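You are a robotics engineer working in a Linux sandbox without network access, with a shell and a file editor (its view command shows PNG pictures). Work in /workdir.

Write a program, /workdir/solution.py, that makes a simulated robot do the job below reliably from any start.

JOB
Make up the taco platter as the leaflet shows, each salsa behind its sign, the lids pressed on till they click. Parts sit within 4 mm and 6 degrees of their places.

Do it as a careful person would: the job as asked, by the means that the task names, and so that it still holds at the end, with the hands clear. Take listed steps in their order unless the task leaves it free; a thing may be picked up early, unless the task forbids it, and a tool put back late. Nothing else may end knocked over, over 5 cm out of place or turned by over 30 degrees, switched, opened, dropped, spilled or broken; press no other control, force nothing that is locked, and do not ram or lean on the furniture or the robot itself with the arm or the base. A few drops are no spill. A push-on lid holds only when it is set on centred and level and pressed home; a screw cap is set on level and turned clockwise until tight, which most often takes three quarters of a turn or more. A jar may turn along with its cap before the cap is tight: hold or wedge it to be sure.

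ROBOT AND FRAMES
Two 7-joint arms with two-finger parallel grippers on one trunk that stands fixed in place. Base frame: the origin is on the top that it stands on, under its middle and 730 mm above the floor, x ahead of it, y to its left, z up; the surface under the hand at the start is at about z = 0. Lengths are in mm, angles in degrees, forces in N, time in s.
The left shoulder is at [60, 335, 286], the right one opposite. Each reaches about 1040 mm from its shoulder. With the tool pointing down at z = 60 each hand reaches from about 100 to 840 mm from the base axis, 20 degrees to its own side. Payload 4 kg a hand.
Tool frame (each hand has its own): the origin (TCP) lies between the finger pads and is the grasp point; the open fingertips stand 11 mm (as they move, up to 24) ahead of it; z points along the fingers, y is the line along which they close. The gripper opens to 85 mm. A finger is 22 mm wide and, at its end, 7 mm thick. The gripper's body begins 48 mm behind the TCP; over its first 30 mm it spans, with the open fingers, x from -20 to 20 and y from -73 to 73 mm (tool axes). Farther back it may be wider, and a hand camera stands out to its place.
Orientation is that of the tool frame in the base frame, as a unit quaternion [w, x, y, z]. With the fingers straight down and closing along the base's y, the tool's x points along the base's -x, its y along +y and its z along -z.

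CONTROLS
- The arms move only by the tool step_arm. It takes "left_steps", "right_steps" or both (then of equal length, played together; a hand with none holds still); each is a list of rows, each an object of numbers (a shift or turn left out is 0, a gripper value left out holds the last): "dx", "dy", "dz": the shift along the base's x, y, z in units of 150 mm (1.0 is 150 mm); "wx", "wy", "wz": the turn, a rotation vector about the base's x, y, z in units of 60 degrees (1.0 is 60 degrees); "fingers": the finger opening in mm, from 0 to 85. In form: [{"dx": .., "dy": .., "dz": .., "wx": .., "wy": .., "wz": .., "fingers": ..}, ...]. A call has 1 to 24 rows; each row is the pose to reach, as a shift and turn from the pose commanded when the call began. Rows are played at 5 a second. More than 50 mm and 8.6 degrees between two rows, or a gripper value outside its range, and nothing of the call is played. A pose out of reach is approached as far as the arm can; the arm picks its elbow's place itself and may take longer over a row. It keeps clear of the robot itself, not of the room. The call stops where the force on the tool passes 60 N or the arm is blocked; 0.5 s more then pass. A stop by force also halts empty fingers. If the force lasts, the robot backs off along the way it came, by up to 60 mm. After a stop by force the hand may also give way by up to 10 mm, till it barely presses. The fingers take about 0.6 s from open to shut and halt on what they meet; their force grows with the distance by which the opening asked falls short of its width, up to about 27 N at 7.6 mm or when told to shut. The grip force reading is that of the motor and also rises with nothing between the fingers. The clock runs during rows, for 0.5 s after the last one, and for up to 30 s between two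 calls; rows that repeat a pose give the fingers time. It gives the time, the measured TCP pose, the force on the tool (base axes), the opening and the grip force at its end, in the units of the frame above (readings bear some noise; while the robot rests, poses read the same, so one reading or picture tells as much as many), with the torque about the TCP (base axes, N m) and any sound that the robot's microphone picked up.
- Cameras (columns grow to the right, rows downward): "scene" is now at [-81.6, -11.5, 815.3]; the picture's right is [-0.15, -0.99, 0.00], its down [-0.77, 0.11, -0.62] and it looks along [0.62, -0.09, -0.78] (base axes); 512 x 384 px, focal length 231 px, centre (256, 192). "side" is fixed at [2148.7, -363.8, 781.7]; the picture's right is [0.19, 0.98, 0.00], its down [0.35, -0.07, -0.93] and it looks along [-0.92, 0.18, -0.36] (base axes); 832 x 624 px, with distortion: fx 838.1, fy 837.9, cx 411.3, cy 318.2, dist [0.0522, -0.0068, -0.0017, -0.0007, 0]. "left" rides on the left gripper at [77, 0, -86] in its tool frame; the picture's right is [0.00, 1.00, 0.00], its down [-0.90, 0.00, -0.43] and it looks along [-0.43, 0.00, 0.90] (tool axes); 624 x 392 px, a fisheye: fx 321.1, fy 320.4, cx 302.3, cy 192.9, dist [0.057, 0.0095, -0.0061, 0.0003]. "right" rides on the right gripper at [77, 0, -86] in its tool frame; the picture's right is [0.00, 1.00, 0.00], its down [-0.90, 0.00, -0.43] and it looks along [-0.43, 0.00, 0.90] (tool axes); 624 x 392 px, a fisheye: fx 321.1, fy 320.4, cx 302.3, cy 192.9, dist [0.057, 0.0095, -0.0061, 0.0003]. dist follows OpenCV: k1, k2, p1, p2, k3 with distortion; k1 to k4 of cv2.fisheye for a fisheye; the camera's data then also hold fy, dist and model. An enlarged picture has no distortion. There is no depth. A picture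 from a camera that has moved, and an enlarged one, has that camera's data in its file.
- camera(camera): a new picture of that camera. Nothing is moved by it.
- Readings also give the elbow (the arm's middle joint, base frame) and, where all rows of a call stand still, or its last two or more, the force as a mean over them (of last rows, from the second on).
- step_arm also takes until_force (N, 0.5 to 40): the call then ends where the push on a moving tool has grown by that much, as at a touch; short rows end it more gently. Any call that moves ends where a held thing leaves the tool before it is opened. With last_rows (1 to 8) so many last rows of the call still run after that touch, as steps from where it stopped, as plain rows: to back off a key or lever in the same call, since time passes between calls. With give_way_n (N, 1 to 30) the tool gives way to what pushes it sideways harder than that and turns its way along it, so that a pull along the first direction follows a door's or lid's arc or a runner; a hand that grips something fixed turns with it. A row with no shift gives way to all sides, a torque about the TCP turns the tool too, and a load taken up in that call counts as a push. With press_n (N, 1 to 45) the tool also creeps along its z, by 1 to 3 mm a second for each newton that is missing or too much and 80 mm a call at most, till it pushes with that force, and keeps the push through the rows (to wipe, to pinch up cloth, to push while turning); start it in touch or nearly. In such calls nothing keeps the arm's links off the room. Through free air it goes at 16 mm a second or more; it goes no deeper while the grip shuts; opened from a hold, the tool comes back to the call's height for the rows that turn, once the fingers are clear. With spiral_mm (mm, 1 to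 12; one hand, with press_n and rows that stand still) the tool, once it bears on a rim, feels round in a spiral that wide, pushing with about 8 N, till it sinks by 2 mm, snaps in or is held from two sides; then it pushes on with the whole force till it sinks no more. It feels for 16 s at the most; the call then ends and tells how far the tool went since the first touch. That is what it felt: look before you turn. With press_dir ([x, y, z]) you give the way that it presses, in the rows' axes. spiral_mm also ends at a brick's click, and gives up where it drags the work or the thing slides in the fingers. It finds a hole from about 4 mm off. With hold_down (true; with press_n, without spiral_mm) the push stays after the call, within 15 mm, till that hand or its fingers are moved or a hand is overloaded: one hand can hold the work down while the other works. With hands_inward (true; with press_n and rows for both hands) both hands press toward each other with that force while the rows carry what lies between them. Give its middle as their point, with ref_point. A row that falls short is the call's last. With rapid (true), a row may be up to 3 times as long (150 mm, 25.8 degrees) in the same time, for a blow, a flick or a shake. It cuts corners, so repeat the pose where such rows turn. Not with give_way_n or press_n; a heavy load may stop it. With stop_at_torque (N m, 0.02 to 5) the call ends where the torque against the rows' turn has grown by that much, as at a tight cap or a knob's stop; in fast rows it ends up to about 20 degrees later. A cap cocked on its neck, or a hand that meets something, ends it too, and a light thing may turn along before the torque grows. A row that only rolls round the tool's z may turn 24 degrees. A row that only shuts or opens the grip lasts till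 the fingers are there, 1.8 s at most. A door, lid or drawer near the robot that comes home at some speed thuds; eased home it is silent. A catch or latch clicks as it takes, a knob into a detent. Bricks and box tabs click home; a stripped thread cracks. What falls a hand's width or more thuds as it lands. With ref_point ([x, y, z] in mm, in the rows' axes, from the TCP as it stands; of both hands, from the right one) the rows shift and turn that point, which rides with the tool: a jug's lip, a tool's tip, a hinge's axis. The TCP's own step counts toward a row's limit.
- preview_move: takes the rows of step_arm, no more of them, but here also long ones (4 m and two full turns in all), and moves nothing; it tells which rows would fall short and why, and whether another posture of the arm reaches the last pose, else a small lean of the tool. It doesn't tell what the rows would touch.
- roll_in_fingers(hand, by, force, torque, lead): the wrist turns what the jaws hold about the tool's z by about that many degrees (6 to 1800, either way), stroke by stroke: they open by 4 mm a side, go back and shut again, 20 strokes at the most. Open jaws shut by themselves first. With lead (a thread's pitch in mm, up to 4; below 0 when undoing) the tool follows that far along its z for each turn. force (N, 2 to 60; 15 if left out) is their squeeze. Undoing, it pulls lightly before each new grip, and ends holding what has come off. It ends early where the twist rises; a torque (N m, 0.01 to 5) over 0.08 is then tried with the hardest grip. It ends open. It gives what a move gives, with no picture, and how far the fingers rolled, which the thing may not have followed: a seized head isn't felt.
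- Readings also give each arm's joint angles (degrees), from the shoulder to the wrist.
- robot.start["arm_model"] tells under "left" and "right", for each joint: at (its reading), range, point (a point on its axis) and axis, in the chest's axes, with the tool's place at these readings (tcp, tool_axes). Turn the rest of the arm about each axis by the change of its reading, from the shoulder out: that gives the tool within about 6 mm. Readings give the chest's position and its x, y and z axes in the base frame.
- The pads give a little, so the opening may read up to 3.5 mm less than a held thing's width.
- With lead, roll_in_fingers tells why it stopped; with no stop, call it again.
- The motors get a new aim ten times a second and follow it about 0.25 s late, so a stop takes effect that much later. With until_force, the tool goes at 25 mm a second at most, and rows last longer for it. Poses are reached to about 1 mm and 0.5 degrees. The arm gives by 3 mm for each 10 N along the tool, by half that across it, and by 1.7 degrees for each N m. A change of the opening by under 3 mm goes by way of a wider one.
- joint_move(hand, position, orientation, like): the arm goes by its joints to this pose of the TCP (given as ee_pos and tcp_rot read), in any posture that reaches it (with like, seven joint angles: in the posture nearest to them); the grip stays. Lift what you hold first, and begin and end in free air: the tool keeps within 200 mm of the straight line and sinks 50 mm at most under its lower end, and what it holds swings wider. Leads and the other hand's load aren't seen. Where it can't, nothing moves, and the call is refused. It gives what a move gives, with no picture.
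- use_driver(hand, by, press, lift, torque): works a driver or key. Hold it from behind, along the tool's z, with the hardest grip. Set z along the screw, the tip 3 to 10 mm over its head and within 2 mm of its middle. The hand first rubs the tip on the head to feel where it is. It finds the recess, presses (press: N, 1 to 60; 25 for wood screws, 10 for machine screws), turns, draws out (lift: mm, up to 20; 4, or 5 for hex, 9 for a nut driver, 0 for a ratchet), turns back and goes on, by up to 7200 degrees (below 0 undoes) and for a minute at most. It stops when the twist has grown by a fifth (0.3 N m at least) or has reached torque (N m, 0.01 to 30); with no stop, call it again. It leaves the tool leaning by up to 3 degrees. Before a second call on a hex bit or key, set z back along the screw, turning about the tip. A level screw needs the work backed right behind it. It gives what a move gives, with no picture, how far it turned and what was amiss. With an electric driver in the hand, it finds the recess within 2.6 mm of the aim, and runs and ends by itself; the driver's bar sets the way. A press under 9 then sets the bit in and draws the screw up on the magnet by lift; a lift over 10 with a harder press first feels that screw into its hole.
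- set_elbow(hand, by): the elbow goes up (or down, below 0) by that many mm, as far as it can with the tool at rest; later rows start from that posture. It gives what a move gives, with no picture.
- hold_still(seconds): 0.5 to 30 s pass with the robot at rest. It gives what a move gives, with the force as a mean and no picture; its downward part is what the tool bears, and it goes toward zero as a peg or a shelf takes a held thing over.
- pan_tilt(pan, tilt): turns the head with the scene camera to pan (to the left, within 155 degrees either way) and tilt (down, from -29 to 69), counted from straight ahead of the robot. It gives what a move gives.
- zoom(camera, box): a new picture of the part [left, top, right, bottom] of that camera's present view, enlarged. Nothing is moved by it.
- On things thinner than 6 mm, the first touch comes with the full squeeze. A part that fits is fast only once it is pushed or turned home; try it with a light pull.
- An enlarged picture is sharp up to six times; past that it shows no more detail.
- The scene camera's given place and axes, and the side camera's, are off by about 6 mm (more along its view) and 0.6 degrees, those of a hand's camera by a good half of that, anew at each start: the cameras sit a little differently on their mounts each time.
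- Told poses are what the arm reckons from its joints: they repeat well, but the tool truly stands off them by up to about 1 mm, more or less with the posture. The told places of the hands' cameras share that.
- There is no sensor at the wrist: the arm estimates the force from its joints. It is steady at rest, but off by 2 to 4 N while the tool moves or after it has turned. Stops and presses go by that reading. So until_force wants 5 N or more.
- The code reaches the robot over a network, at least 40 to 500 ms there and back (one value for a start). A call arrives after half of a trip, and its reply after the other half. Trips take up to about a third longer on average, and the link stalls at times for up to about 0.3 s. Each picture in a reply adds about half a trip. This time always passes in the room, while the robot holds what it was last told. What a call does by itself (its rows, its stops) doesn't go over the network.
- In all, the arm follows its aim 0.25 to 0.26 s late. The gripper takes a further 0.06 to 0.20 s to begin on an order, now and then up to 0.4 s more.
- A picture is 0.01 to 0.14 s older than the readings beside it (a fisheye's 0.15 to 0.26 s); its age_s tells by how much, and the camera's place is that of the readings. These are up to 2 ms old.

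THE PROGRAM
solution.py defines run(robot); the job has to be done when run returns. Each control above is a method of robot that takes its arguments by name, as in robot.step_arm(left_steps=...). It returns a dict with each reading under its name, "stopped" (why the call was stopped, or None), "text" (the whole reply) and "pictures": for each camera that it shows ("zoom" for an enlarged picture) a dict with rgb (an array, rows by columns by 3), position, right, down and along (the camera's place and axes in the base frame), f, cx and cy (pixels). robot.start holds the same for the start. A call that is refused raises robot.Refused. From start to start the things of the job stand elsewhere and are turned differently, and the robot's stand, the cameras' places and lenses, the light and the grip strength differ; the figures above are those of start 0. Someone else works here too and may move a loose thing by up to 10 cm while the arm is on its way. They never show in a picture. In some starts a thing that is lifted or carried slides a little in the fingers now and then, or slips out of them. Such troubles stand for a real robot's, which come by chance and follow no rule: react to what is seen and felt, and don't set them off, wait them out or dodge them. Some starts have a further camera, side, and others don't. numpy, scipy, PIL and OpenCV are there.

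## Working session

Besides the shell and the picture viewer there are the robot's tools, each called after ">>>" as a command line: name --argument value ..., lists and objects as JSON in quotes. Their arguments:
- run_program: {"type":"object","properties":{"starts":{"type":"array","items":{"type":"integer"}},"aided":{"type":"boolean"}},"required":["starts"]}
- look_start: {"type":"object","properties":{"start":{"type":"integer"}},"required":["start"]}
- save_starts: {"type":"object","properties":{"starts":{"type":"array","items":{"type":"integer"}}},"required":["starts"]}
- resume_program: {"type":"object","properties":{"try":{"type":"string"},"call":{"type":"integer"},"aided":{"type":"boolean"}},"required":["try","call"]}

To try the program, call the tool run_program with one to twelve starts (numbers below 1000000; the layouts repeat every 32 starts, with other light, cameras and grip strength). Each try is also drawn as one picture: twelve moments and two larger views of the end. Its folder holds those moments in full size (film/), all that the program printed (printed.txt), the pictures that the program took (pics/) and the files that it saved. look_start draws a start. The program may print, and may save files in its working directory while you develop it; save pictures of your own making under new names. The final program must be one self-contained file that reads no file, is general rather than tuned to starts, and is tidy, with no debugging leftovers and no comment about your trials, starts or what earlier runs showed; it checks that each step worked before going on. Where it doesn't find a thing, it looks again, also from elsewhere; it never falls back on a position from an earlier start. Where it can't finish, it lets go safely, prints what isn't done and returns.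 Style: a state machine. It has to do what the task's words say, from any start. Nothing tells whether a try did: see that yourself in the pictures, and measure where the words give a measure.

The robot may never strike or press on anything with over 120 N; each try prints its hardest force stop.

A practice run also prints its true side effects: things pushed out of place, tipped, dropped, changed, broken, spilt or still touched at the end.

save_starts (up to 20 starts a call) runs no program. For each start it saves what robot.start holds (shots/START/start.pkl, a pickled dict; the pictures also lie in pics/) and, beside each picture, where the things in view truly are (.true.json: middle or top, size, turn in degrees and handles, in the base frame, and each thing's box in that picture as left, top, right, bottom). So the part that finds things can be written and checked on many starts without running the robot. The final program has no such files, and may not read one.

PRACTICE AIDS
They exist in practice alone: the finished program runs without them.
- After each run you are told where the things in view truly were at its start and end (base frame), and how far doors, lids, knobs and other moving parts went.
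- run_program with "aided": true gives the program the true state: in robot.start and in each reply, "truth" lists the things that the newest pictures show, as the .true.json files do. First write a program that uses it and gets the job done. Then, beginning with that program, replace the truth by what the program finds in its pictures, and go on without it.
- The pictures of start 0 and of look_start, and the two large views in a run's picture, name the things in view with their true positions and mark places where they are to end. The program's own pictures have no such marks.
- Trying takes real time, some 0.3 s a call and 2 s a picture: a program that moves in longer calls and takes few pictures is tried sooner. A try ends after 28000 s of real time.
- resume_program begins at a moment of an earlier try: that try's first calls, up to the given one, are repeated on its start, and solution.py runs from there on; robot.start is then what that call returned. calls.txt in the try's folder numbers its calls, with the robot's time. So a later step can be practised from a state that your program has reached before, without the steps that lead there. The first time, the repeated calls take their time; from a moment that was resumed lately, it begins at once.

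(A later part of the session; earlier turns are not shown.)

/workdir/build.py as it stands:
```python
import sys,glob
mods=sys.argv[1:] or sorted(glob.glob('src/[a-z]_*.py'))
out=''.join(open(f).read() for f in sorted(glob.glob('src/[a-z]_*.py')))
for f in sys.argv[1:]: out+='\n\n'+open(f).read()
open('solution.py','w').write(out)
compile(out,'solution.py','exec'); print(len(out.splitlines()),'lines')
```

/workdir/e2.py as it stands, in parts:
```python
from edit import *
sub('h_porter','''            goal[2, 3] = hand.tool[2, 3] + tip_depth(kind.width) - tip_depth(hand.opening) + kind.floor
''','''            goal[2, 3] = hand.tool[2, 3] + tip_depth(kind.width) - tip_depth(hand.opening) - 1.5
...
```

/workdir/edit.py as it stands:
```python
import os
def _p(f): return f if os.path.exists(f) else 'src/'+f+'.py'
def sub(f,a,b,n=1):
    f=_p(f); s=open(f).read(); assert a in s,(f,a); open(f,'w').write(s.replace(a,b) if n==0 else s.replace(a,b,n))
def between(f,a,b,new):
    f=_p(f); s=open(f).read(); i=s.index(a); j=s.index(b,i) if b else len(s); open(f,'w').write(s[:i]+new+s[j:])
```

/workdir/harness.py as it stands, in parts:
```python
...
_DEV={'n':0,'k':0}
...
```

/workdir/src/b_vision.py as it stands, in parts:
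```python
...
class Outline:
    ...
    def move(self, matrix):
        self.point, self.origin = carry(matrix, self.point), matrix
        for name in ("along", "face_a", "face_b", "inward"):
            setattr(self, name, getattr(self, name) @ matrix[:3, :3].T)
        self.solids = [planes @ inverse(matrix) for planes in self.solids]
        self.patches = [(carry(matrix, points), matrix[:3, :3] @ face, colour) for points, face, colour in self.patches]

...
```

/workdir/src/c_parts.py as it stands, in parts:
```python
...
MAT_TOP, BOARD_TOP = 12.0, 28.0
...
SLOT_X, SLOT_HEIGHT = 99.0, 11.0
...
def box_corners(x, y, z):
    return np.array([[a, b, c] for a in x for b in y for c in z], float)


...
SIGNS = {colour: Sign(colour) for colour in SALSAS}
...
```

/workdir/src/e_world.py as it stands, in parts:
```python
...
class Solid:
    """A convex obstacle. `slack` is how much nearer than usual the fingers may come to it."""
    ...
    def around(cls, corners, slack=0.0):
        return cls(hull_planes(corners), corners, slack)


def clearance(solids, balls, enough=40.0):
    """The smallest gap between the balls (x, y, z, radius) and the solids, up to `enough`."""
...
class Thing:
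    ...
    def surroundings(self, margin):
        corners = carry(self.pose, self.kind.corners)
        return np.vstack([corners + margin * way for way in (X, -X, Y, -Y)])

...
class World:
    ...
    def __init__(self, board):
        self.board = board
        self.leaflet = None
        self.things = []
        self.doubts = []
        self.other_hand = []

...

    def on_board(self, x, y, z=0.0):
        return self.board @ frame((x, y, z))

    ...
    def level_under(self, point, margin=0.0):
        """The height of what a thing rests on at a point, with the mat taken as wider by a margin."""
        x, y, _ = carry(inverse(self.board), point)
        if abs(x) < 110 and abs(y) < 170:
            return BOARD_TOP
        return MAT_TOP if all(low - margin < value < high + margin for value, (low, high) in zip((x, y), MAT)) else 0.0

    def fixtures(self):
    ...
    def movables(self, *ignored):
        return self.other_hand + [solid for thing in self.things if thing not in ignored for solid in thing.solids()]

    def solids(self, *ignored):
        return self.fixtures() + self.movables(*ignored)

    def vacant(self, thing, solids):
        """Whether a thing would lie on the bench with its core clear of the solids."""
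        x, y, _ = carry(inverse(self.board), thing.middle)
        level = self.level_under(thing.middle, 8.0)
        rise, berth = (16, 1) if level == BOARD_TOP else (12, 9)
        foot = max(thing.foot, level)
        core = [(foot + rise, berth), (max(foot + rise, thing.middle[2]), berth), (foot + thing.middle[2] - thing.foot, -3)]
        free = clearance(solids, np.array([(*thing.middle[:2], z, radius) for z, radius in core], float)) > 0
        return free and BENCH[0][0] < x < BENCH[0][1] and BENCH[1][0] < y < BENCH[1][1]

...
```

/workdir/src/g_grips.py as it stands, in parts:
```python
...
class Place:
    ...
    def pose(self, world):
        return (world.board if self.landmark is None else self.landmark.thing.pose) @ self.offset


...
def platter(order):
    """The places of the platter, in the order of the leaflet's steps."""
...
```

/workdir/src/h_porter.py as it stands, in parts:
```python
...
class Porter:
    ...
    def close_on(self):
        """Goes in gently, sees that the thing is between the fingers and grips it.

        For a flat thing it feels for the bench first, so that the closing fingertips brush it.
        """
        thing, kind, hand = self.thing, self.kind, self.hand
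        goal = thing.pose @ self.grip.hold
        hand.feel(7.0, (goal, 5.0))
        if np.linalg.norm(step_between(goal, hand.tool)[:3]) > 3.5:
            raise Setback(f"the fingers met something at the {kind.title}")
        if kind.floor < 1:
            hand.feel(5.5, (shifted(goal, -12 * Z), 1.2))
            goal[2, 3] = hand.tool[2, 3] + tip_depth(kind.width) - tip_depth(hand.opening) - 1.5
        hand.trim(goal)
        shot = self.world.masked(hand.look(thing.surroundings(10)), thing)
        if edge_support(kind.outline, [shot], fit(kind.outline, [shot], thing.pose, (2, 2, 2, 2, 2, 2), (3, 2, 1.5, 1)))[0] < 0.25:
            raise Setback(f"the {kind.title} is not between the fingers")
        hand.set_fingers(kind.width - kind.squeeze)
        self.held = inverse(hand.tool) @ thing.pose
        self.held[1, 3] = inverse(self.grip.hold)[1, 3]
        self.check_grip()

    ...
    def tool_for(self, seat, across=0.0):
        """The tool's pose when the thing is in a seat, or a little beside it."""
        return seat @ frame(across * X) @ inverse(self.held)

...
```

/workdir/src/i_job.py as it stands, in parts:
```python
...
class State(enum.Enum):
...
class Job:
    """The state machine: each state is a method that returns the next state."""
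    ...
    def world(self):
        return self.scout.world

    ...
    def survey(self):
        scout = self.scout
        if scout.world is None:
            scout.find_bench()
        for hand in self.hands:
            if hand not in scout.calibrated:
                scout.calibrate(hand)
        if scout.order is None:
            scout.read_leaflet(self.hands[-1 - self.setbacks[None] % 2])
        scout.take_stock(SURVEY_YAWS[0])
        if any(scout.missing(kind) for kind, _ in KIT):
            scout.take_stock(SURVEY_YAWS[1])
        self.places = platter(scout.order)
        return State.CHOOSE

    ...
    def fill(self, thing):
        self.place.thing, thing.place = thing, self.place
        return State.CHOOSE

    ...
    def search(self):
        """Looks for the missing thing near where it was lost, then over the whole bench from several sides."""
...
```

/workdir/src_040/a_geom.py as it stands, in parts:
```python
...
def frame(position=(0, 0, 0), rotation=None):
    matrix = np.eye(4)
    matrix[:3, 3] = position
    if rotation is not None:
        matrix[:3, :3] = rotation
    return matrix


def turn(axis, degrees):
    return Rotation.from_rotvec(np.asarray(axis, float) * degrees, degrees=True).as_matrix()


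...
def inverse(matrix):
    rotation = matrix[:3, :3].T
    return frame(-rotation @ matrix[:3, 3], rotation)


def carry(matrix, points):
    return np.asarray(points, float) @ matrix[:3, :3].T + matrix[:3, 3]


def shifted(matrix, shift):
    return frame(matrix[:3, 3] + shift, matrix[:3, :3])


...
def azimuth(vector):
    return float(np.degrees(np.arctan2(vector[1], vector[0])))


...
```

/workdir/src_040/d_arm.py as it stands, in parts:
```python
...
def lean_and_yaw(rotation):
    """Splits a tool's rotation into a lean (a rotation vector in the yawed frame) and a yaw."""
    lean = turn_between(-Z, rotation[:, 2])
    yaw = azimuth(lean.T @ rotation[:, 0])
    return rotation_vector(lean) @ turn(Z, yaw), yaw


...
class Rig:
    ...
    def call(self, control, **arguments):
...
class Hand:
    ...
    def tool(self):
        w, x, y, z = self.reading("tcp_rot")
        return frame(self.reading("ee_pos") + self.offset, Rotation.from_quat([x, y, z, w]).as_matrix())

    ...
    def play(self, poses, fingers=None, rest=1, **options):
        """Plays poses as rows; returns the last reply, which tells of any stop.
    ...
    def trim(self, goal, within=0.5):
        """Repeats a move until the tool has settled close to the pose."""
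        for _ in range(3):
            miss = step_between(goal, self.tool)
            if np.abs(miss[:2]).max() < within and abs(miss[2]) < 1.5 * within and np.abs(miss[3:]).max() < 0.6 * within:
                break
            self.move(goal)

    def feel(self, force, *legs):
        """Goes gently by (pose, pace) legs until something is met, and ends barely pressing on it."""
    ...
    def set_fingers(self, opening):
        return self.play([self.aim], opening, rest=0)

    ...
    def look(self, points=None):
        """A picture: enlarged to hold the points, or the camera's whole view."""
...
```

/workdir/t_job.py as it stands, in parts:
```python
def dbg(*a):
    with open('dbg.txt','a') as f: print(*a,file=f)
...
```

```bash
cd /workdir && grep -n "seated" harness.py t_job.py | cut -c1-260; ls runs | tr '\n' ' ' | cut -c1-1500; cat > sg.py <<'EOF'
import glob,re,numpy as np
np.set_printoptions(suppress=True,precision=2,linewidth=200)
rows=[]
for run in sorted(glob.glob('runs/03[3-9]_start*')+glob.glob('runs/04*_start*')):
    try: D=open(run+'/dbg.txt').read().splitlines(); L={int(l.split()[0]):l for l in open(run+'/log.txt') if l.split()[0].isdigit()}
    except FileNotFoundError: continue
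    lean=None
    for i,l in enumerate(D):
        m=re.match(r'  (grip|catch) (\w+) lean (\S+) ',l)
        if m: lean=float(m.group(3)); side=m.group(2); name=l
        m=re.match(r'RELEASE @ (\d+)',l)
        if m and 'sign' in D[i+1] and 'stopover' not in name:
            n=int(m.group(1)); t=re.search(r'tilt (\S+)/(\S+)',D[i+1]); r=re.search(r'sign \[([^]]*)\]',D[i+1])
            ld=[x for x in D[i-8:i] if x.startswith('  load')]
            if not t or not ld: continue
            tl=re.search(r'tilt (\S+)/(\S+)',ld[-1]); dl=re.search(r'd=\[([^]]*)\]',ld[-1])
            if not tl: continue
            F=eval(re.search(r'F (\[[^]]*\])',L[n]).group(1)); p=eval(re.search(r'(\[[^]]*\]) F',L[n]).group(1)); p2=eval(re.search(r'(\[[^]]*\]) F',L[n+1]).group(1))
            s=re.search(r'seated \[([^]]*)\]',D[i-1]); 
            if not s: continue
            s=[float(x) for x in s.group(1).split()]
            rows.append([float(t.group(2))>4,lean,side=='left',float(tl.group(2)),*F,*s,*(np.array(p2)-p),float(r.group(1).split()[4]),int(run[5:8])])
r=np.array(rows,float); names='tip lean left tilt Fx Fy Fz sx sy sz mx my mz rot run'.split()
print(len(r),r[:,0].mean())
for k,nm in enumerate(names[1:],1):
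    o=np.argsort(r[:,k]); q=np.array_split(o,5)
    print('%5s'%nm,'  '.join('%6.1f:%.2f'%(r[x,k].mean(),r[x,0].mean()) for x in q))
print(r[r[:,0]>0][:,[1,2,3,4,6,7,9,10,12,13]])
EOF
python sg.py
```

```text
t_job.py:30:        a=step_between(goal,self.hand.tool)[:3].round(1); f=self.hand.force; r=ph(self,goal); dbg('  seated',a,f,step_between(goal,self.hand.tool)[:3].round(1),self.hand.rig.sounds,r); return r
023_start44 023_start45 023_start50 023_start62 026_start44 027_start45 028_start62 029_start46 029_start48 029_start55 029_start60 029_start67 029_start76 030_start55 031_start46 032_start64 032_start71 032_start72 032_start73 032_start74 032_start75 034_start111 034_start113 034_start115 034_start117 034_start118 034_start120 035_start113 035_start120 036_start116 036_start121 036_start122 036_start123 036_start127 036_start145 037_start113 037_start116 037_start120 037_start123 037_start72 037_start73 038_start66 038_start69 038_start75 038_start84 038_start86 038_start89 039_start130 039_start133 039_start136 039_start137 039_start138 039_start139 040_start10 040_start11 040_start16 040_start5 040_start6 040_start9 041_start13 041_start14 041_start15 041_start4 041_start7 041_start8 042_start146 042_start147 042_start149 042_start150 042_start151 042_start152 
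92 0.34782608695652173
 lean  -12.8:0.63     9.9:0.42    16.0:0.28    20.2:0.11    29.8:0.28
 left    0.0:0.37     0.3:0.37     1.0:0.44     1.0:0.22     1.0:0.33
 tilt    0.0:0.21     0.0:0.32     0.3:0.33     1.0:0.28     1.4:0.61
   Fx   -1.4:0.32    -0.5:0.21    -0.0:0.56     0.4:0.22     1.2:0.44
   Fy   -1.2:0.16    -0.3:0.21     0.2:0.44     0.7:0.39     1.6:0.56
   Fz   -0.3:0.32     0.5:0.42     1.1:0.28     1.6:0.33     2.6:0.39
   sx   -0.3:0.37    -0.0:0.26     0.2:0.17     0.3:0.33     0.5:0.61
   sy   -0.5:0.37    -0.2:0.47    -0.0:0.39     0.1:0.11     0.4:0.39
   sz   -1.5:0.32    -0.8:0.21    -0.5:0.39    -0.4:0.44    -0.1:0.39
   mx   -0.3:0.42    -0.0:0.37     0.0:0.33     0.0:0.22     0.1:0.39
   my   -0.2:0.37     0.0:0.32     0.0:0.39     0.0:0.22     0.2:0.44
   mz   -0.2:0.32    -0.2:0.32    -0.1:0.44    -0.1:0.11     0.0:0.56
  rot   -7.3:1.00    -1.4:0.21     0.7:0.00     0.9:0.00     4.1:0.50
  run   37.0:0.16    37.3:0.53    40.1:0.39    41.8:0.33    42.0:0.33
[[-11.    1.    2.    1.8   3.4   0.6  -0.1  -0.1  -0.2   6.9]
 [ 11.    0.    1.   -0.1   1.7   0.4  -0.5   0.    0.   -6.7]
 [ -0.    1.    0.   -0.8   0.1   0.   -0.4  -0.1  -0.2  -7.3]
 [-11.    1.    1.   -0.2   1.1   0.3  -0.3   0.2   0.    4.5]
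 [  5.    0.    0.   -1.9   1.4  -0.1  -0.7  -0.1  -0.1  -7.1]
 [ 16.    0.    1.   -0.9  -0.1   0.2  -0.5   0.   -0.1  -6.9]
 [  5.    1.    0.   -0.1   0.7   0.   -0.3   0.   -0.1  -7. ]
 [ 32.    1.    0.   -0.8   0.7   0.5  -0.1   0.   -0.2  -7.3]
 [-21.    1.    1.    0.2   0.    0.5  -0.4   0.1  -0.1   8.3]
 [ 16.    0.    1.   -0.1   0.6  -0.2  -0.9   0.    0.   -7.1]
 [ 16.    1.    1.   -0.4   1.   -0.2  -0.1   0.   -0.1  -7.5]
 [ 26.    1.    0.   -0.2   2.3   0.5  -0.3   0.   -0.1  -7.2]
 [ -0.    0.    1.    0.    0.7  -0.2  -0.5  -0.1  -0.1  -6.9]
 [  5.    1.    0.    0.5   1.8   0.2  -0.4  -0.1   0.3  -7.8]
 [ 11.    1.    3.   -1.2   0.1  -0.2  -3.4   0.   -0.1  -7.2]
 [  5.    0.    3.   -0.4   2.6  -0.3  -3.2   0.   -0.2  -6.8]
 [ -0.    1.    1.    1.    0.5   0.5  -1.2   0.   -0.1   4.7]
 [ 11.    1.    1.   -0.1  -1.2   0.5  -0.4  -0.5  -0.1   5. ]
 [-21.    1.    1.    0.5   0.7   0.4  -1.1   0.   -0.3  -6.1]
 [ 21.    0.    1.   -2.3   1.2   0.   -0.3   0.1  -0.4  -7.1]
 [-32.    1.    0.    0.4   2.3   0.4   0.2   0.   -0.1   8.9]
 [-21.    1.    1.    1.8   2.2   0.3  -0.7  -0.6   0.1   8.2]
 [-32.    1.    0.    1.6   2.7  -0.    0.1   0.   -0.2   8.3]
 [ 16.    1.    1.    0.7   1.3  -0.3  -1.1   0.    0.1  -7.5]
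 [-26.    1.    0.    1.1   1.5   0.5  -0.4  -0.8   0.2   8.5]
 [ 21.    1.    0.    0.    0.4   0.5  -0.2   0.1  -0.2  -7.6]
 [ 11.    0.    0.    1.    2.4  -0.2  -0.6   0.   -0.2  -7.1]
 [ 11.    0.    3.   -0.3  -0.1   0.2  -3.1  -0.1  -0.1  -7.3]
 [ 16.    0.    1.   -0.9   1.5   0.4  -0.5   0.   -0.2  -5.3]
 [ 26.    0.    1.    0.2   1.6   0.2  -0.9   0.   -0.1  -7.3]
 [ 37.    1.    0.   -0.1   0.8   0.3  -0.6   0.1   0.   -7.5]
 [ 32.    1.    0.    0.8   0.5   0.4  -0.6   0.   -0.2  -7.4]]
```

```bash
cd /workdir && cat t_job.py | cut -c1-220 | head -50; sed -n 1,60p harness.py | cut -c1-200
```

```text
def dbg(*a):
    with open('dbg.txt','a') as f: print(*a,file=f)
def vs_truth(thing):
    T=_DEV.get('truth') or []
    if not T or thing.kind is LID: return ''
    t=min(T,key=lambda t:np.linalg.norm(np.array(t['centre'])-thing.middle))
    return '| %s d=%s tilt %.1f/%s'%(t['name'],(thing.middle-t['centre']).round(1),thing.tilt,t['tilt'])
def _wrap():
    global measure
    m,sl,sp,ph,cg=measure,Porter.see_load,Porter.see_place,Porter.press_home,Porter.take
    def measure(thing,shots,world):
        b=thing.pose.copy()
        pickle.dump((_kk(thing.kind),b,thing.seat,[s.id for s in shots],world.board,[(_kk(t.kind),t.pose) for t in world.things if t is not thing]),open('in%04d_m%d.pkl'%(shots[-1].id,world.things.index(thing) if thing i
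        try: return m(thing,shots,world)
        finally:
            s=world.masked(shots[-1],thing); mark(s,thing.kind.outline,thing.pose)
            dbg('  measure',s.id,thing.kind.title,six(inverse(b)@thing.pose).round(1),'merit %.2f'%judge(thing.kind,[s],thing.pose),vs_truth(thing))
    def see_load(self,shot):
        b=self.held.copy()
        pickle.dump((_kk(self.kind),b),open('in%04d_l.pkl'%shot.id,'wb'))
        try: sl(self,shot)
        finally:
            o=self.kind.gripped(self.hand.opening); p=shot.tool@self.held; mark(shot,o,p)
            dbg('  load',shot.id,six(inverse(b)@self.held).round(1),'sup %.2f'%edge_support(o,[shot],p)[0],vs_truth(self.thing))
    def see_place(self,shots):
        place=self.place; r=sp(self,shots); l=place.landmark.thing if place.landmark else None; o=l.kind.outline if l else BOARD
        s=self.world.masked(shots[-1],l,self.thing); mark(s,o,r@inverse(place.offset),(0,255,0))
        dbg('  place',six(inverse(place.pose(self.world))@r).round(1),np.round(edge_support(o,[s],r@inverse(place.offset)),2)); return r
    def press_home(self,goal):
        a=step_between(goal,self.hand.tool)[:3].round(1); f=self.hand.force; r=ph(self,goal); dbg('  seated',a,f,step_between(goal,self.hand.tool)[:3].round(1),self.hand.rig.sounds,r); return r
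    def take(self):
        g=self.grip; dbg('  grip',g.hand.side,'lean',-lean_and_yaw(g.hold[:3,:3])[0][1].round(),'cost %.1f'%g.cost,g.take_spin,g.put_spin,g.take_gap,g.put_gap,self.place.name)
        try: cg(self)
        finally: dbg('  width',self.hand.opening,self.hand.reading('finger_force'))
    co=Porter.close_on
    def close_on(self):
        if self.origin is None: g=self.grip; dbg('  catch',g.hand.side,'lean',-lean_and_yaw(g.hold[:3,:3])[0][1].round(),'cost %.1f'%g.cost,g.take_spin,g.put_spin,self.place.name)
        try: co(self)
        finally:
            if self.origin is None: dbg('  width',self.hand.opening,self.hand.force)
    Porter.close_on=close_on
    Porter.see_load,Porter.see_place,Porter.press_home,Porter.take=see_load,see_place,press_home,take
    for st in State:
        if st is State.DONE: continue
        def w(self,f=getattr(Job,st.name.lower()),st=st):
            if st in (State.CHOOSE,State.HAND_OVER,State.PUT,State.RELEASE,State.INSPECT):
                pickle.dump((_DEV['n'],_freeze(self,set())),open('ck_%s.pkl'%_key(self.rig.readings),'wb'))
            t0=time.process_time(); n=_DEV['n']; t=self.rig.readings['t']
            if st is not State.CHOOSE: dbg(st.name,'@',n,'t',round(t))
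            try: return f(self)
# ---- dev harness (never in the final program)
import pickle, time, glob, os, io, sys
np.set_printoptions(suppress=True,precision=2,linewidth=220)
_kk=lambda k:(k.name+('F'+'%d'%k.width*(k.round or k.width==60) if isinstance(k,Fallen) else ''),k.colour)
_KINDS={_kk(k):k for k in [k for k,_ in KIT]+FALLEN}
_DEV={'n':0,'k':0}
def _reduce(self): return (_mk,(type(self).__name__,),self.__dict__)
def _key(r): return '%.1f_%.1f_%.1f'%(r['t'],r['left_ee_pos'][0],r['right_ee_pos'][1])
def _freeze(o,seen):
    if isinstance(o,Kind): return ('K',*_kk(o))
    if o is _DEV['robot']: return ('R',)
    if isinstance(o,Shot): o._blurred={}
    if type(o).__name__ in globals() and type(o) is globals()[type(o).__name__] and hasattr(o,'__dict__') and not isinstance(o,(type,Exception)):
        if hasattr(type(o),'__members__'): return ('E',type(o).__name__,o.name)
        if id(o) in seen: return ('ref',id(o))
        seen.add(id(o)); return ('O',type(o).__name__,id(o),{k:_freeze(v,seen) for k,v in o.__dict__.items() if k not in('pictures',)})
    if isinstance(o,dict): return ('D',type(o).__name__,[(_freeze(k,seen),_freeze(v,seen)) for k,v in o.items() if k not in ('pictures','truth')])
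    if isinstance(o,(list,tuple,set)): return ('L',type(o).__name__,[_freeze(v,seen) for v in o])
    if callable(o) or isinstance(o,Exception): return ('V',None)
    return ('V',o)
def _thaw(f,made):
    if f[0]=='K': return _KINDS[f[1],f[2]]
    if f[0]=='R': return _DEV['robot']
    if f[0]=='E': return globals()[f[1]][f[2]]
    if f[0]=='ref': return made[f[1]]
    if f[0]=='O':
        o=made[f[2]]=object.__new__(globals()[f[1]]); o.__dict__.update({k:_thaw(v,made) for k,v in f[3].items()}); return o
    if f[0]=='D':
        import collections
        return (collections.Counter if f[1]=='Counter' else dict)({_thaw(k,made):_thaw(v,made) for k,v in f[2]})
    if f[0]=='L': return {'list':list,'tuple':tuple,'set':set}[f[1]](_thaw(v,made) for v in f[2])
    return f[1]
def checkpoint(obj,rig,label=''):
    pickle.dump((_DEV['n'],_freeze(obj,set())),open('ck_%s.pkl'%_key(rig.readings),'wb')); print('== ck call',_DEV['n'],'t',round(rig.readings['t']),label,flush=True)
def restore(robot):
    _DEV['robot']=robot
    if robot.start['t']<0.5: return None
    me=np.array([float(v) for v in _key(robot.start).split('_')])
    c=sorted((round(float(np.abs(np.array([float(v) for v in f.split('ck_')[1][:-4].split('_')])-me).sum()),1),-os.path.getmtime(f),f) for f in glob.glob('/workdir/runs/*/ck_*.pkl'))
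    fs=[c[0][2]]; print('restored',c[0][0],fs[0],me)
    _DEV['n'],f=pickle.load(open(fs[-1],'rb')); return _thaw(f,{})
_call=Rig.call
def _logged(self,control,**a):
    try: r=_call(self,control,**a)
    except Exception as e: dbg('  refused',control,e); raise
    _DEV['n']+=1
    if r.get('truth'): _DEV['truth']=r['truth']
    if control not in('zoom','camera'):
        side=a.get('hand') or ('left' if 'left_steps' in a else 'right')
        extra=[l for l in r['text'].splitlines() if any(w in l.lower() for w in('sound','click','thud','crack','heard'))]
        with open('log.txt','a') as f: print(_DEV['n'],round(r.get('t',0),1),control,side[0],len(a.get(side+'_steps',())),{k:v for k,v in a.items() if 'steps' not in k and k not in('position','orienta
        if control=='joint_move': dbg('  unwound',_DEV['n'],np.round(r.get(side+'_joint angles',0)))
        if r['stopped'] and 'until_force' not in a or r.get('heard'): dbg('  call',_DEV['n'],r['stopped'],r.get('heard'))
    return r
Rig.call=_logged
_look=Hand.look
def _looked(self,points=None):
    s=_look(self,points); s.id=_DEV['n']
    pickle.dump(dict(side=self.side,tool=s.tool,told=s.told.copy(),opening=self.opening,mount=self.mount.copy(),gains=self.gains,joints=self.reading('joint angles'),elbow=self.reading('elbow'),truth=_
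Hand.look=_looked
```

```bash
cd /workdir && cat > e3.py <<'EOF'
from edit import *
between('h_porter','''            hand.feel(5.5, (shifted(goal, -12 * Z), 1.2))''','        hand.trim(goal)','''            hand.trim(goal)
            hand.set_fingers(kind.width + 6)
            hand.feel(5.5, (shifted(goal, -6 * Z), 1.2))
            goal[2, 3] = max(hand.tool[2, 3] + 0.5, goal[2, 3] - 2.5)
''')
sub('e_world','''        self.things = []
''','''        self.things = []
        self.holders = []
''')
sub('e_world','''    def on_board(self, x, y, z=0.0):''','''    def note_holders(self):
        """Remembers the holders in which the signs stand on the mat, since they stay behind."""
        for thing in self.things:
            if thing.kind in SIGNS.values() and thing.tilt < 15 and self.level_under(thing.middle) == MAT_TOP:
                holder = frame((*thing.pose[:2, 3], MAT_TOP), turn(Z, azimuth(thing.pose[:3, 0])))
                self.holders.append(Solid.around(carry(holder, box_corners((-6.5, 6.5), (-30, 30), (0, SLOT_HEIGHT)))))

    def on_board(self, x, y, z=0.0):''')
sub('e_world','return self.fixtures() + self.movables(*ignored)','return self.fixtures() + self.holders + self.movables(*ignored)')
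sub('e_world','''        free = clearance(solids, np.array(''','''        solids = [solid for solid in solids if solid not in self.holders]
        free = clearance(solids, np.array(''')
sub('i_job','''        self.places = platter(scout.order)''','''        scout.world.note_holders()
        self.places = platter(scout.order)''')
EOF
python e3.py; cat > t_sign.py <<'EOF'
# ---- dev only: how to let go of a sign
def _signs():
    rng=np.random.default_rng(); survey=Job.survey; Job.MOST_SETBACKS=999; T0=time.time()
    def survey2(self):
        r=survey(self); self.places=[p for p in self.places if p.kind.name=='sign']; return r
    def release(self):
        po=self.porter; hand=po.hand; thing=po.thing
        if po.place is not self.place: po.release(); return State.CHOOSE
        goal=po.tool_for(po.seat); lean=-lean_and_yaw(po.grip.hold[:3,:3])[0][1]
        for k in range(7):
            st=int(rng.integers(6)); tool=hand.tool
            if st%2: hand.play([shifted(hand.tool,-1.2*Z)],rest=1)
            F=hand.force; z=hand.tool[2,3]-tool[2,3]
            steps=((68,),(47,47,50.5,50.5,54,54,68),(46,46,49.5,49.5,49.5,53,53,68))[st//2]
            hand.rig.call('step_arm',**{hand.side+'_steps':[dict(fingers=float(f)) for f in steps]})
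            hand.look(thing.surroundings(10)); t=min(_DEV['truth'],key=lambda t:np.linalg.norm(np.array(t['centre'])-po.seat[:3,3]-22*Z))
            with open('signs.txt','a') as f: print(st,k,round(lean),hand.side,t['tilt'],round(z,1),F[2],t['name'].split()[0],file=f)
            if t['tilt']>3 or k==6: break
            hand.move(goal); hand.set_fingers(40)
            g=po.seat@frame((rng.normal(0,.2),0,0),turn(Y,rng.normal(0,.7)))@inverse(po.held)
            hand.move(shifted(g,6*Z),pace=7.); 
            if not po.holding: break
            hand.feel(5.5,(shifted(g,3*Z),3.0),(shifted(g,-9*Z),1.2))
        po.release(); self.failed_grips[self.place].append(po.grip)
        if time.time()-T0>1300: return State.FINISH
        if len(self.failed_grips[self.place])>6 and len(self.places)>1: return self.fill(thing)
        return State.CHOOSE
    Job.survey,Job.release=survey2,release
_signs()
EOF
python build.py harness.py t_job.py t_sign.py
```

```text
2574 lines
```

>>> run_program --starts '[17,18,19,21,22,23]' --aided true

```text
start 17: the program ran to its end; ended at 819 s after 643 calls; force stops 0; side effects: none; picture: runs/043_start17/film.png
truly, at the start (base frame, mm): serving board middle [624.0, -44.0, 28.0], turned 90.0 degrees; steel taco rack middle [388.0, -415.0, 28.0], turned -64.0 degrees; black salsa rail middle [439.0, -45.0, 19.0], turned 90.0 degrees; beef taco middle [667.0, -532.0, 33.0], turned -44.0 degrees; beef taco middle [666.0, -364.0, 38.0], turned 90.0 degrees; beef taco middle [666.0, -284.0, 38.0], turned 90.0 degrees; lime half middle [561.0, -472.0, 24.0], turned 147.0 degrees; lime half middle [541.0, -350.0, 24.0], turned 90.0 degrees; red salsa cup middle [613.0, 191.0, 33.0], turned 90.0 degrees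; red salsa sign middle [607.0, 371.0, 34.0], turned 90.0 degrees; green salsa cup middle [706.0, 203.0, 33.0], turned 173.0 degrees; green salsa sign middle [457.0, 370.0, 34.0], turned 90.0 degrees; orange salsa cup middle [612.0, 279.0, 33.0], turned 90.0 degrees; orange salsa sign middle [682.0, 371.0, 34.0], turned 90.0 degrees; white salsa cup middle [729.0, 280.0, 33.0], turned 81.0 degrees; white salsa sign middle [532.0, 370.0, 34.0], turned 90.0 degrees
truly, at the end (base frame, mm): serving board middle [624.0, -44.0, 28.0], turned 90.0 degrees; steel taco rack middle [389.0, -415.0, 28.0], turned -64.0 degrees; black salsa rail middle [439.0, -45.0, 19.0], turned 90.0 degrees; beef taco middle [667.0, -533.0, 33.0], turned -45.0 degrees; beef taco middle [666.0, -364.0, 38.0], turned 90.0 degrees; beef taco middle [666.0, -284.0, 38.0], turned 90.0 degrees; lime half middle [561.0, -472.0, 24.0], turned 147.0 degrees; lime half middle [541.0, -350.0, 24.0], turned 90.0 degrees; red salsa cup middle [613.0, 191.0, 33.0], turned 90.0 degrees; red salsa sign middle [722.0, -156.0, 50.0], turned 90.0 degrees; green salsa cup middle [706.0, 203.0, 33.0], turned 173.0 degrees; green salsa sign middle [721.0, -82.0, 50.0], turned -90.0 degrees; orange salsa cup middle [612.0, 279.0, 33.0], turned 90.0 degrees; orange salsa sign middle [726.0, -6.0, 50.0], turned 90.0 degrees; white salsa cup middle [729.0, 280.0, 33.0], turned 81.0 degrees; white salsa sign middle [532.0, 370.0, 34.0], turned 90.0 degrees
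Not done: orange sign, white sign.
t 819 calls 643 cpu 51 real 1333 MB 348

start 18: the program ran to its end; ended at 865 s after 653 calls; force stops 0; side effects: none; picture: runs/043_start18/film.png
truly, at the start (base frame, mm): serving board middle [615.0, -25.0, 28.0], turned 90.0 degrees; steel taco rack middle [367.0, -381.0, 27.0], turned -96.0 degrees; black salsa rail middle [430.0, -25.0, 19.0], turned 90.0 degrees; beef taco middle [655.0, -425.0, 38.0], turned 90.0 degrees; beef taco middle [655.0, -345.0, 38.0], turned 90.0 degrees; beef taco middle [655.0, -265.0, 38.0], turned 90.0 degrees; lime half middle [519.0, -329.0, 24.0], turned -116.0 degrees; lime half middle [604.0, -524.0, 12.0], turned 38.0 degrees; red salsa cup middle [350.0, 277.0, 21.0], turned 106.0 degrees; red salsa sign middle [600.0, 390.0, 34.0], turned 90.0 degrees; green salsa cup middle [721.0, 194.0, 33.0], turned 123.0 degrees; green salsa sign middle [450.0, 390.0, 34.0], turned 90.0 degrees; orange salsa cup middle [399.0, 484.0, 24.0], turned 178.0 degrees; orange salsa sign middle [675.0, 390.0, 34.0], turned 90.0 degrees; white salsa cup middle [725.0, 307.0, 33.0], turned 45.0 degrees; white salsa sign middle [525.0, 390.0, 34.0], turned 90.0 degrees
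truly, at the end (base frame, mm): serving board middle [615.0, -25.0, 28.0], turned 90.0 degrees; steel taco rack middle [366.0, -381.0, 26.0], turned -96.0 degrees; black salsa rail middle [430.0, -25.0, 19.0], turned 90.0 degrees; beef taco middle [655.0, -425.0, 38.0], turned 90.0 degrees; beef taco middle [655.0, -345.0, 38.0], turned 90.0 degrees; beef taco middle [655.0, -265.0, 38.0], turned 90.0 degrees; lime half middle [519.0, -329.0, 24.0], turned -116.0 degrees; lime half middle [604.0, -524.0, 12.0], turned 38.0 degrees; red salsa cup middle [350.0, 277.0, 21.0], turned 106.0 degrees; red salsa sign middle [712.0, -137.0, 50.0], turned 90.0 degrees; green salsa cup middle [721.0, 194.0, 33.0], turned 123.0 degrees; green salsa sign middle [712.0, -63.0, 50.0], turned -90.0 degrees; orange salsa cup middle [399.0, 484.0, 24.0], turned 178.0 degrees; orange salsa sign middle [712.0, 12.0, 50.0], turned 90.0 degrees; white salsa cup middle [725.0, 307.0, 33.0], turned 45.0 degrees; white salsa sign middle [525.0, 390.0, 34.0], turned 90.0 degrees
Not done: orange sign, white sign.
t 865 calls 653 cpu 54 real 1349 MB 352

start 19: the program ran to its end; ended at 6763 s after 3088 calls; force stops 0; side effects: none; picture: runs/043_start19/film.png
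truly, at the start (base frame, mm): serving board middle [615.0, -75.0, 28.0], turned 90.0 degrees; steel taco rack middle [405.0, -490.0, 28.0], turned 5.0 degrees; black salsa rail middle [430.0, -75.0, 19.0], turned 90.0 degrees; beef taco middle [655.0, -475.0, 38.0], turned 90.0 degrees; beef taco middle [655.0, -395.0, 38.0], turned 90.0 degrees; beef taco middle [655.0, -315.0, 38.0], turned 90.0 degrees; lime half middle [522.0, -355.0, 24.0], turned -168.0 degrees; lime half middle [621.0, -551.0, 16.0], turned -101.0 degrees; red salsa cup middle [588.0, 440.0, 21.0], turned 29.0 degrees; red salsa sign middle [600.0, 340.0, 34.0], turned 90.0 degrees; green salsa cup middle [690.0, 160.0, 33.0], turned 90.0 degrees; green salsa sign middle [450.0, 340.0, 34.0], turned 90.0 degrees; orange salsa cup middle [396.0, 378.0, 33.0], turned -129.0 degrees; orange salsa sign middle [675.0, 340.0, 34.0], turned 90.0 degrees; white salsa cup middle [705.0, 419.0, 21.0], turned -78.0 degrees; white salsa sign middle [525.0, 340.0, 34.0], turned 90.0 degrees
truly, at the end (base frame, mm): serving board middle [616.0, -74.0, 28.0], turned 90.0 degrees; steel taco rack middle [406.0, -490.0, 28.0], turned 5.0 degrees; black salsa rail middle [430.0, -75.0, 19.0], turned 90.0 degrees; beef taco middle [656.0, -475.0, 38.0], turned 90.0 degrees; beef taco middle [656.0, -395.0, 38.0], turned 90.0 degrees; beef taco middle [655.0, -315.0, 38.0], turned 90.0 degrees; lime half middle [522.0, -355.0, 24.0], turned -168.0 degrees; lime half middle [621.0, -552.0, 15.0], turned -102.0 degrees; red salsa cup middle [588.0, 440.0, 21.0], turned 29.0 degrees; red salsa sign middle [717.0, -186.0, 50.0], turned -90.0 degrees; green salsa cup middle [690.0, 160.0, 33.0], turned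 90.0 degrees; green salsa sign middle [450.0, 340.0, 34.0], turned 90.0 degrees; orange salsa cup middle [396.0, 378.0, 33.0], turned -129.0 degrees; orange salsa sign middle [675.0, 340.0, 34.0], turned 90.0 degrees; white salsa cup middle [705.0, 419.0, 21.0], turned -78.0 degrees; white salsa sign middle [525.0, 340.0, 34.0], turned 90.0 degrees
d sign.
red sign @ 2672: Setback in TAKE: the fingers met something at the red sign.
red sign @ 2682: Setback in TAKE: the fingers met something at the red sign.
red sign @ 2691: Setback in APPROACH: the red sign is not seen where it was.
red sign @ 2696: Setback in APPROACH: the red sign cannot be gripped as planned.
red sign @ 2707: Setback in TAKE: the fingers met something at the red sign.
red sign @ 2717: Setback in TAKE: the fingers met something at the red sign.
red sign @ 2728: Setback in TAKE: the fingers met something at the red sign.
red sign @ 2739: Setback in TAKE: the fingers met something at the red sign.
red sign @ 2750: Setback in TAKE: the fingers met something at the red sign.
red sign @ 2762: Setback in TAKE: the fingers met something at the red sign.
red sign @ 2774: Setback in TAKE: the fingers met something at the red sign.
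red sign @ 2791: Setback in TAKE: the fingers met something at the red sign.
red sign @ 2801: Setback in TAKE: the fingers met something at the red sign.
red sign @ 2812: Setback in TAKE: the fingers met something at the red sign.
red sign @ 2822: Setback in TAKE: the fingers met something at the red sign.
red sign @ 2832: Setback in APPROACH: the red sign is not seen where it was.
red sign @ 2843: Setback in TAKE: the fingers met something at the red sign.
red sign @ 2854: Setback in TAKE: the fingers met something at the red sign.
red sign @ 2864: Setback in APPROACH: the red sign is not seen where it was.
red sign @ 2875: Setback in TAKE: the fingers met something at the red sign.
red sign @ 2885: Setback in TAKE: the fingers met something at the red sign.
red sign @ 2896: Setback in TAKE: the fingers met something at the red sign.
red sign @ 2907: Setback in TAKE: the fingers met something at the red sign.
red sign @ 2919: Setback in TAKE: the fingers met something at the red sign.
red sign @ 2929: Setback in TAKE: the fingers met something at the red sign.
red sign @ 2941: Setback in TAKE: the fingers met something at the red sign.
red sign @ 2951: Setback in TAKE: the fingers met something at the red sign.
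red sign @ 2961: Setback in APPROACH: the red sign is not seen where it was.
red sign @ 2972: Setback in TAKE: the fingers met something at the red sign.
red sign @ 2982: Setback in TAKE: the fingers met something at the red sign.
red sign @ 2993: Setback in TAKE: the fingers met something at the red sign.
Not done: red sign, green sign, orange sign, white sign.
t 6762 calls 3088 cpu 1327 real 7967 MB 349

start 21: the program ran to its end; ended at 839 s after 662 calls; force stops 0; side effects: none; picture: runs/043_start21/film.png
truly, at the start (base frame, mm): serving board middle [617.0, -77.0, 28.0], turned 90.0 degrees; steel taco rack middle [370.0, -445.0, 27.0], turned -103.0 degrees; black salsa rail middle [432.0, -78.0, 19.0], turned 90.0 degrees; beef taco middle [657.0, -477.0, 38.0], turned 90.0 degrees; beef taco middle [657.0, -397.0, 38.0], turned 90.0 degrees; beef taco middle [657.0, -317.0, 38.0], turned 90.0 degrees; lime half middle [613.0, -552.0, 16.0], turned -129.0 degrees; lime half middle [544.0, -306.0, 24.0], turned -95.0 degrees; red salsa cup middle [672.0, 438.0, 21.0], turned 123.0 degrees; red salsa sign middle [601.0, 338.0, 34.0], turned 90.0 degrees; green salsa cup middle [691.0, 158.0, 33.0], turned 90.0 degrees; green salsa sign middle [451.0, 338.0, 34.0], turned 90.0 degrees; orange salsa cup middle [338.0, 291.0, 21.0], turned 13.0 degrees; orange salsa sign middle [676.0, 338.0, 34.0], turned 90.0 degrees; white salsa cup middle [702.0, 263.0, 33.0], turned -123.0 degrees; white salsa sign middle [526.0, 338.0, 34.0], turned 90.0 degrees
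truly, at the end (base frame, mm): serving board middle [617.0, -77.0, 28.0], turned 90.0 degrees; steel taco rack middle [370.0, -445.0, 27.0], turned -103.0 degrees; black salsa rail middle [432.0, -78.0, 19.0], turned 90.0 degrees; beef taco middle [658.0, -477.0, 38.0], turned 90.0 degrees; beef taco middle [657.0, -397.0, 38.0], turned 90.0 degrees; beef taco middle [657.0, -317.0, 38.0], turned 90.0 degrees; lime half middle [613.0, -552.0, 16.0], turned -129.0 degrees; lime half middle [544.0, -306.0, 24.0], turned -95.0 degrees; red salsa cup middle [672.0, 438.0, 21.0], turned 123.0 degrees; red salsa sign middle [714.0, -189.0, 50.0], turned 90.0 degrees; green salsa cup middle [691.0, 158.0, 33.0], turned 90.0 degrees; green salsa sign middle [713.0, -114.0, 50.0], turned -90.0 degrees; orange salsa cup middle [338.0, 291.0, 21.0], turned 13.0 degrees; orange salsa sign middle [713.0, -39.0, 50.0], turned 90.0 degrees; white salsa cup middle [702.0, 263.0, 33.0], turned -123.0 degrees; white salsa sign middle [718.0, 34.0, 50.0], turned 90.0 degrees
The red sign is off its place.
The green sign is off its place.
The orange sign is off its place.
Not done: green sign, orange sign.
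t 838 calls 662 cpu 56 real 1391 MB 345

start 22: the program ran to its end; ended at 959 s after 588 calls; force stops 0; side effects: none; picture: runs/043_start22/film.png
truly, at the start (base frame, mm): serving board middle [615.0, 25.0, 28.0], turned 90.0 degrees; steel taco rack middle [343.0, -348.0, 26.0], turned 31.0 degrees; black salsa rail middle [430.0, 25.0, 19.0], turned 90.0 degrees; beef taco middle [655.0, -375.0, 38.0], turned 90.0 degrees; beef taco middle [655.0, -295.0, 38.0], turned 90.0 degrees; beef taco middle [655.0, -215.0, 38.0], turned 90.0 degrees; lime half middle [693.0, -461.0, 12.0], turned -161.0 degrees; lime half middle [522.0, -455.0, 12.0], turned 78.0 degrees; red salsa cup middle [605.0, 260.0, 33.0], turned 90.0 degrees; red salsa sign middle [600.0, 440.0, 34.0], turned 90.0 degrees; green salsa cup middle [690.0, 260.0, 33.0], turned 90.0 degrees; green salsa sign middle [450.0, 440.0, 34.0], turned 90.0 degrees; orange salsa cup middle [349.0, 319.0, 21.0], turned 167.0 degrees; orange salsa sign middle [675.0, 440.0, 34.0], turned 90.0 degrees; white salsa cup middle [524.0, 537.0, 21.0], turned -33.0 degrees; white salsa sign middle [525.0, 440.0, 34.0], turned 90.0 degrees
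truly, at the end (base frame, mm): serving board middle [615.0, 25.0, 28.0], turned 90.0 degrees; steel taco rack middle [342.0, -348.0, 26.0], turned 31.0 degrees; black salsa rail middle [430.0, 25.0, 19.0], turned 90.0 degrees; beef taco middle [655.0, -375.0, 38.0], turned 90.0 degrees; beef taco middle [655.0, -295.0, 38.0], turned 90.0 degrees; beef taco middle [655.0, -215.0, 38.0], turned 90.0 degrees; lime half middle [693.0, -461.0, 12.0], turned -161.0 degrees; lime half middle [522.0, -455.0, 12.0], turned 78.0 degrees; red salsa cup middle [605.0, 260.0, 33.0], turned 90.0 degrees; red salsa sign middle [712.0, -87.0, 50.0], turned 90.0 degrees; green salsa cup middle [690.0, 260.0, 33.0], turned 90.0 degrees; green salsa sign middle [712.0, -13.0, 50.0], turned 90.0 degrees; orange salsa cup middle [349.0, 319.0, 21.0], turned 167.0 degrees; orange salsa sign middle [712.0, 62.0, 50.0], turned 90.0 degrees; white salsa cup middle [524.0, 537.0, 21.0], turned -33.0 degrees; white salsa sign middle [525.0, 440.0, 34.0], turned 90.0 degrees
Not done: orange sign, white sign.
t 959 calls 588 cpu 50 real 1353 MB 346

start 23: the program ran to its end; ended at 935 s after 624 calls; force stops 0; side effects: none; picture: runs/043_start23/film.png
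truly, at the start (base frame, mm): serving board middle [665.0, -125.0, 28.0], turned 90.0 degrees; steel taco rack middle [392.0, -466.0, 26.0], turned -150.0 degrees; black salsa rail middle [480.0, -125.0, 19.0], turned 90.0 degrees; beef taco middle [710.0, -613.0, 34.0], turned 153.0 degrees; beef taco middle [705.0, -445.0, 38.0], turned 90.0 degrees; beef taco middle [705.0, -365.0, 38.0], turned 90.0 degrees; lime half middle [577.0, -599.0, 16.0], turned 47.0 degrees; lime half middle [612.0, -524.0, 24.0], turned -88.0 degrees; red salsa cup middle [643.0, 120.0, 33.0], turned 173.0 degrees; red salsa sign middle [650.0, 290.0, 34.0], turned 90.0 degrees; green salsa cup middle [790.0, 352.0, 27.0], turned -48.0 degrees; green salsa sign middle [500.0, 290.0, 34.0], turned 90.0 degrees; orange salsa cup middle [666.0, 384.0, 21.0], turned 67.0 degrees; orange salsa sign middle [725.0, 290.0, 34.0], turned 90.0 degrees; white salsa cup middle [538.0, 376.0, 21.0], turned 152.0 degrees; white salsa sign middle [575.0, 290.0, 34.0], turned 90.0 degrees
truly, at the end (base frame, mm): serving board middle [665.0, -125.0, 28.0], turned 90.0 degrees; steel taco rack middle [391.0, -466.0, 26.0], turned -150.0 degrees; black salsa rail middle [480.0, -125.0, 19.0], turned 90.0 degrees; beef taco middle [710.0, -614.0, 34.0], turned 152.0 degrees; beef taco middle [705.0, -445.0, 38.0], turned 90.0 degrees; beef taco middle [705.0, -365.0, 38.0], turned 90.0 degrees; lime half middle [577.0, -599.0, 16.0], turned 47.0 degrees; lime half middle [612.0, -524.0, 24.0], turned -88.0 degrees; red salsa cup middle [643.0, 120.0, 33.0], turned 173.0 degrees; red salsa sign middle [762.0, -237.0, 50.0], turned 90.0 degrees; green salsa cup middle [790.0, 353.0, 27.0], turned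 -49.0 degrees; green salsa sign middle [762.0, -163.0, 50.0], turned -90.0 degrees; orange salsa cup middle [666.0, 384.0, 21.0], turned 67.0 degrees; orange salsa sign middle [766.0, -89.0, 50.0], turned 91.0 degrees; white salsa cup middle [538.0, 376.0, 21.0], turned 152.0 degrees; white salsa sign middle [762.0, -14.0, 50.0], turned 90.0 degrees
Not done: white sign.
t 935 calls 624 cpu 51 real 1361 MB 350
```

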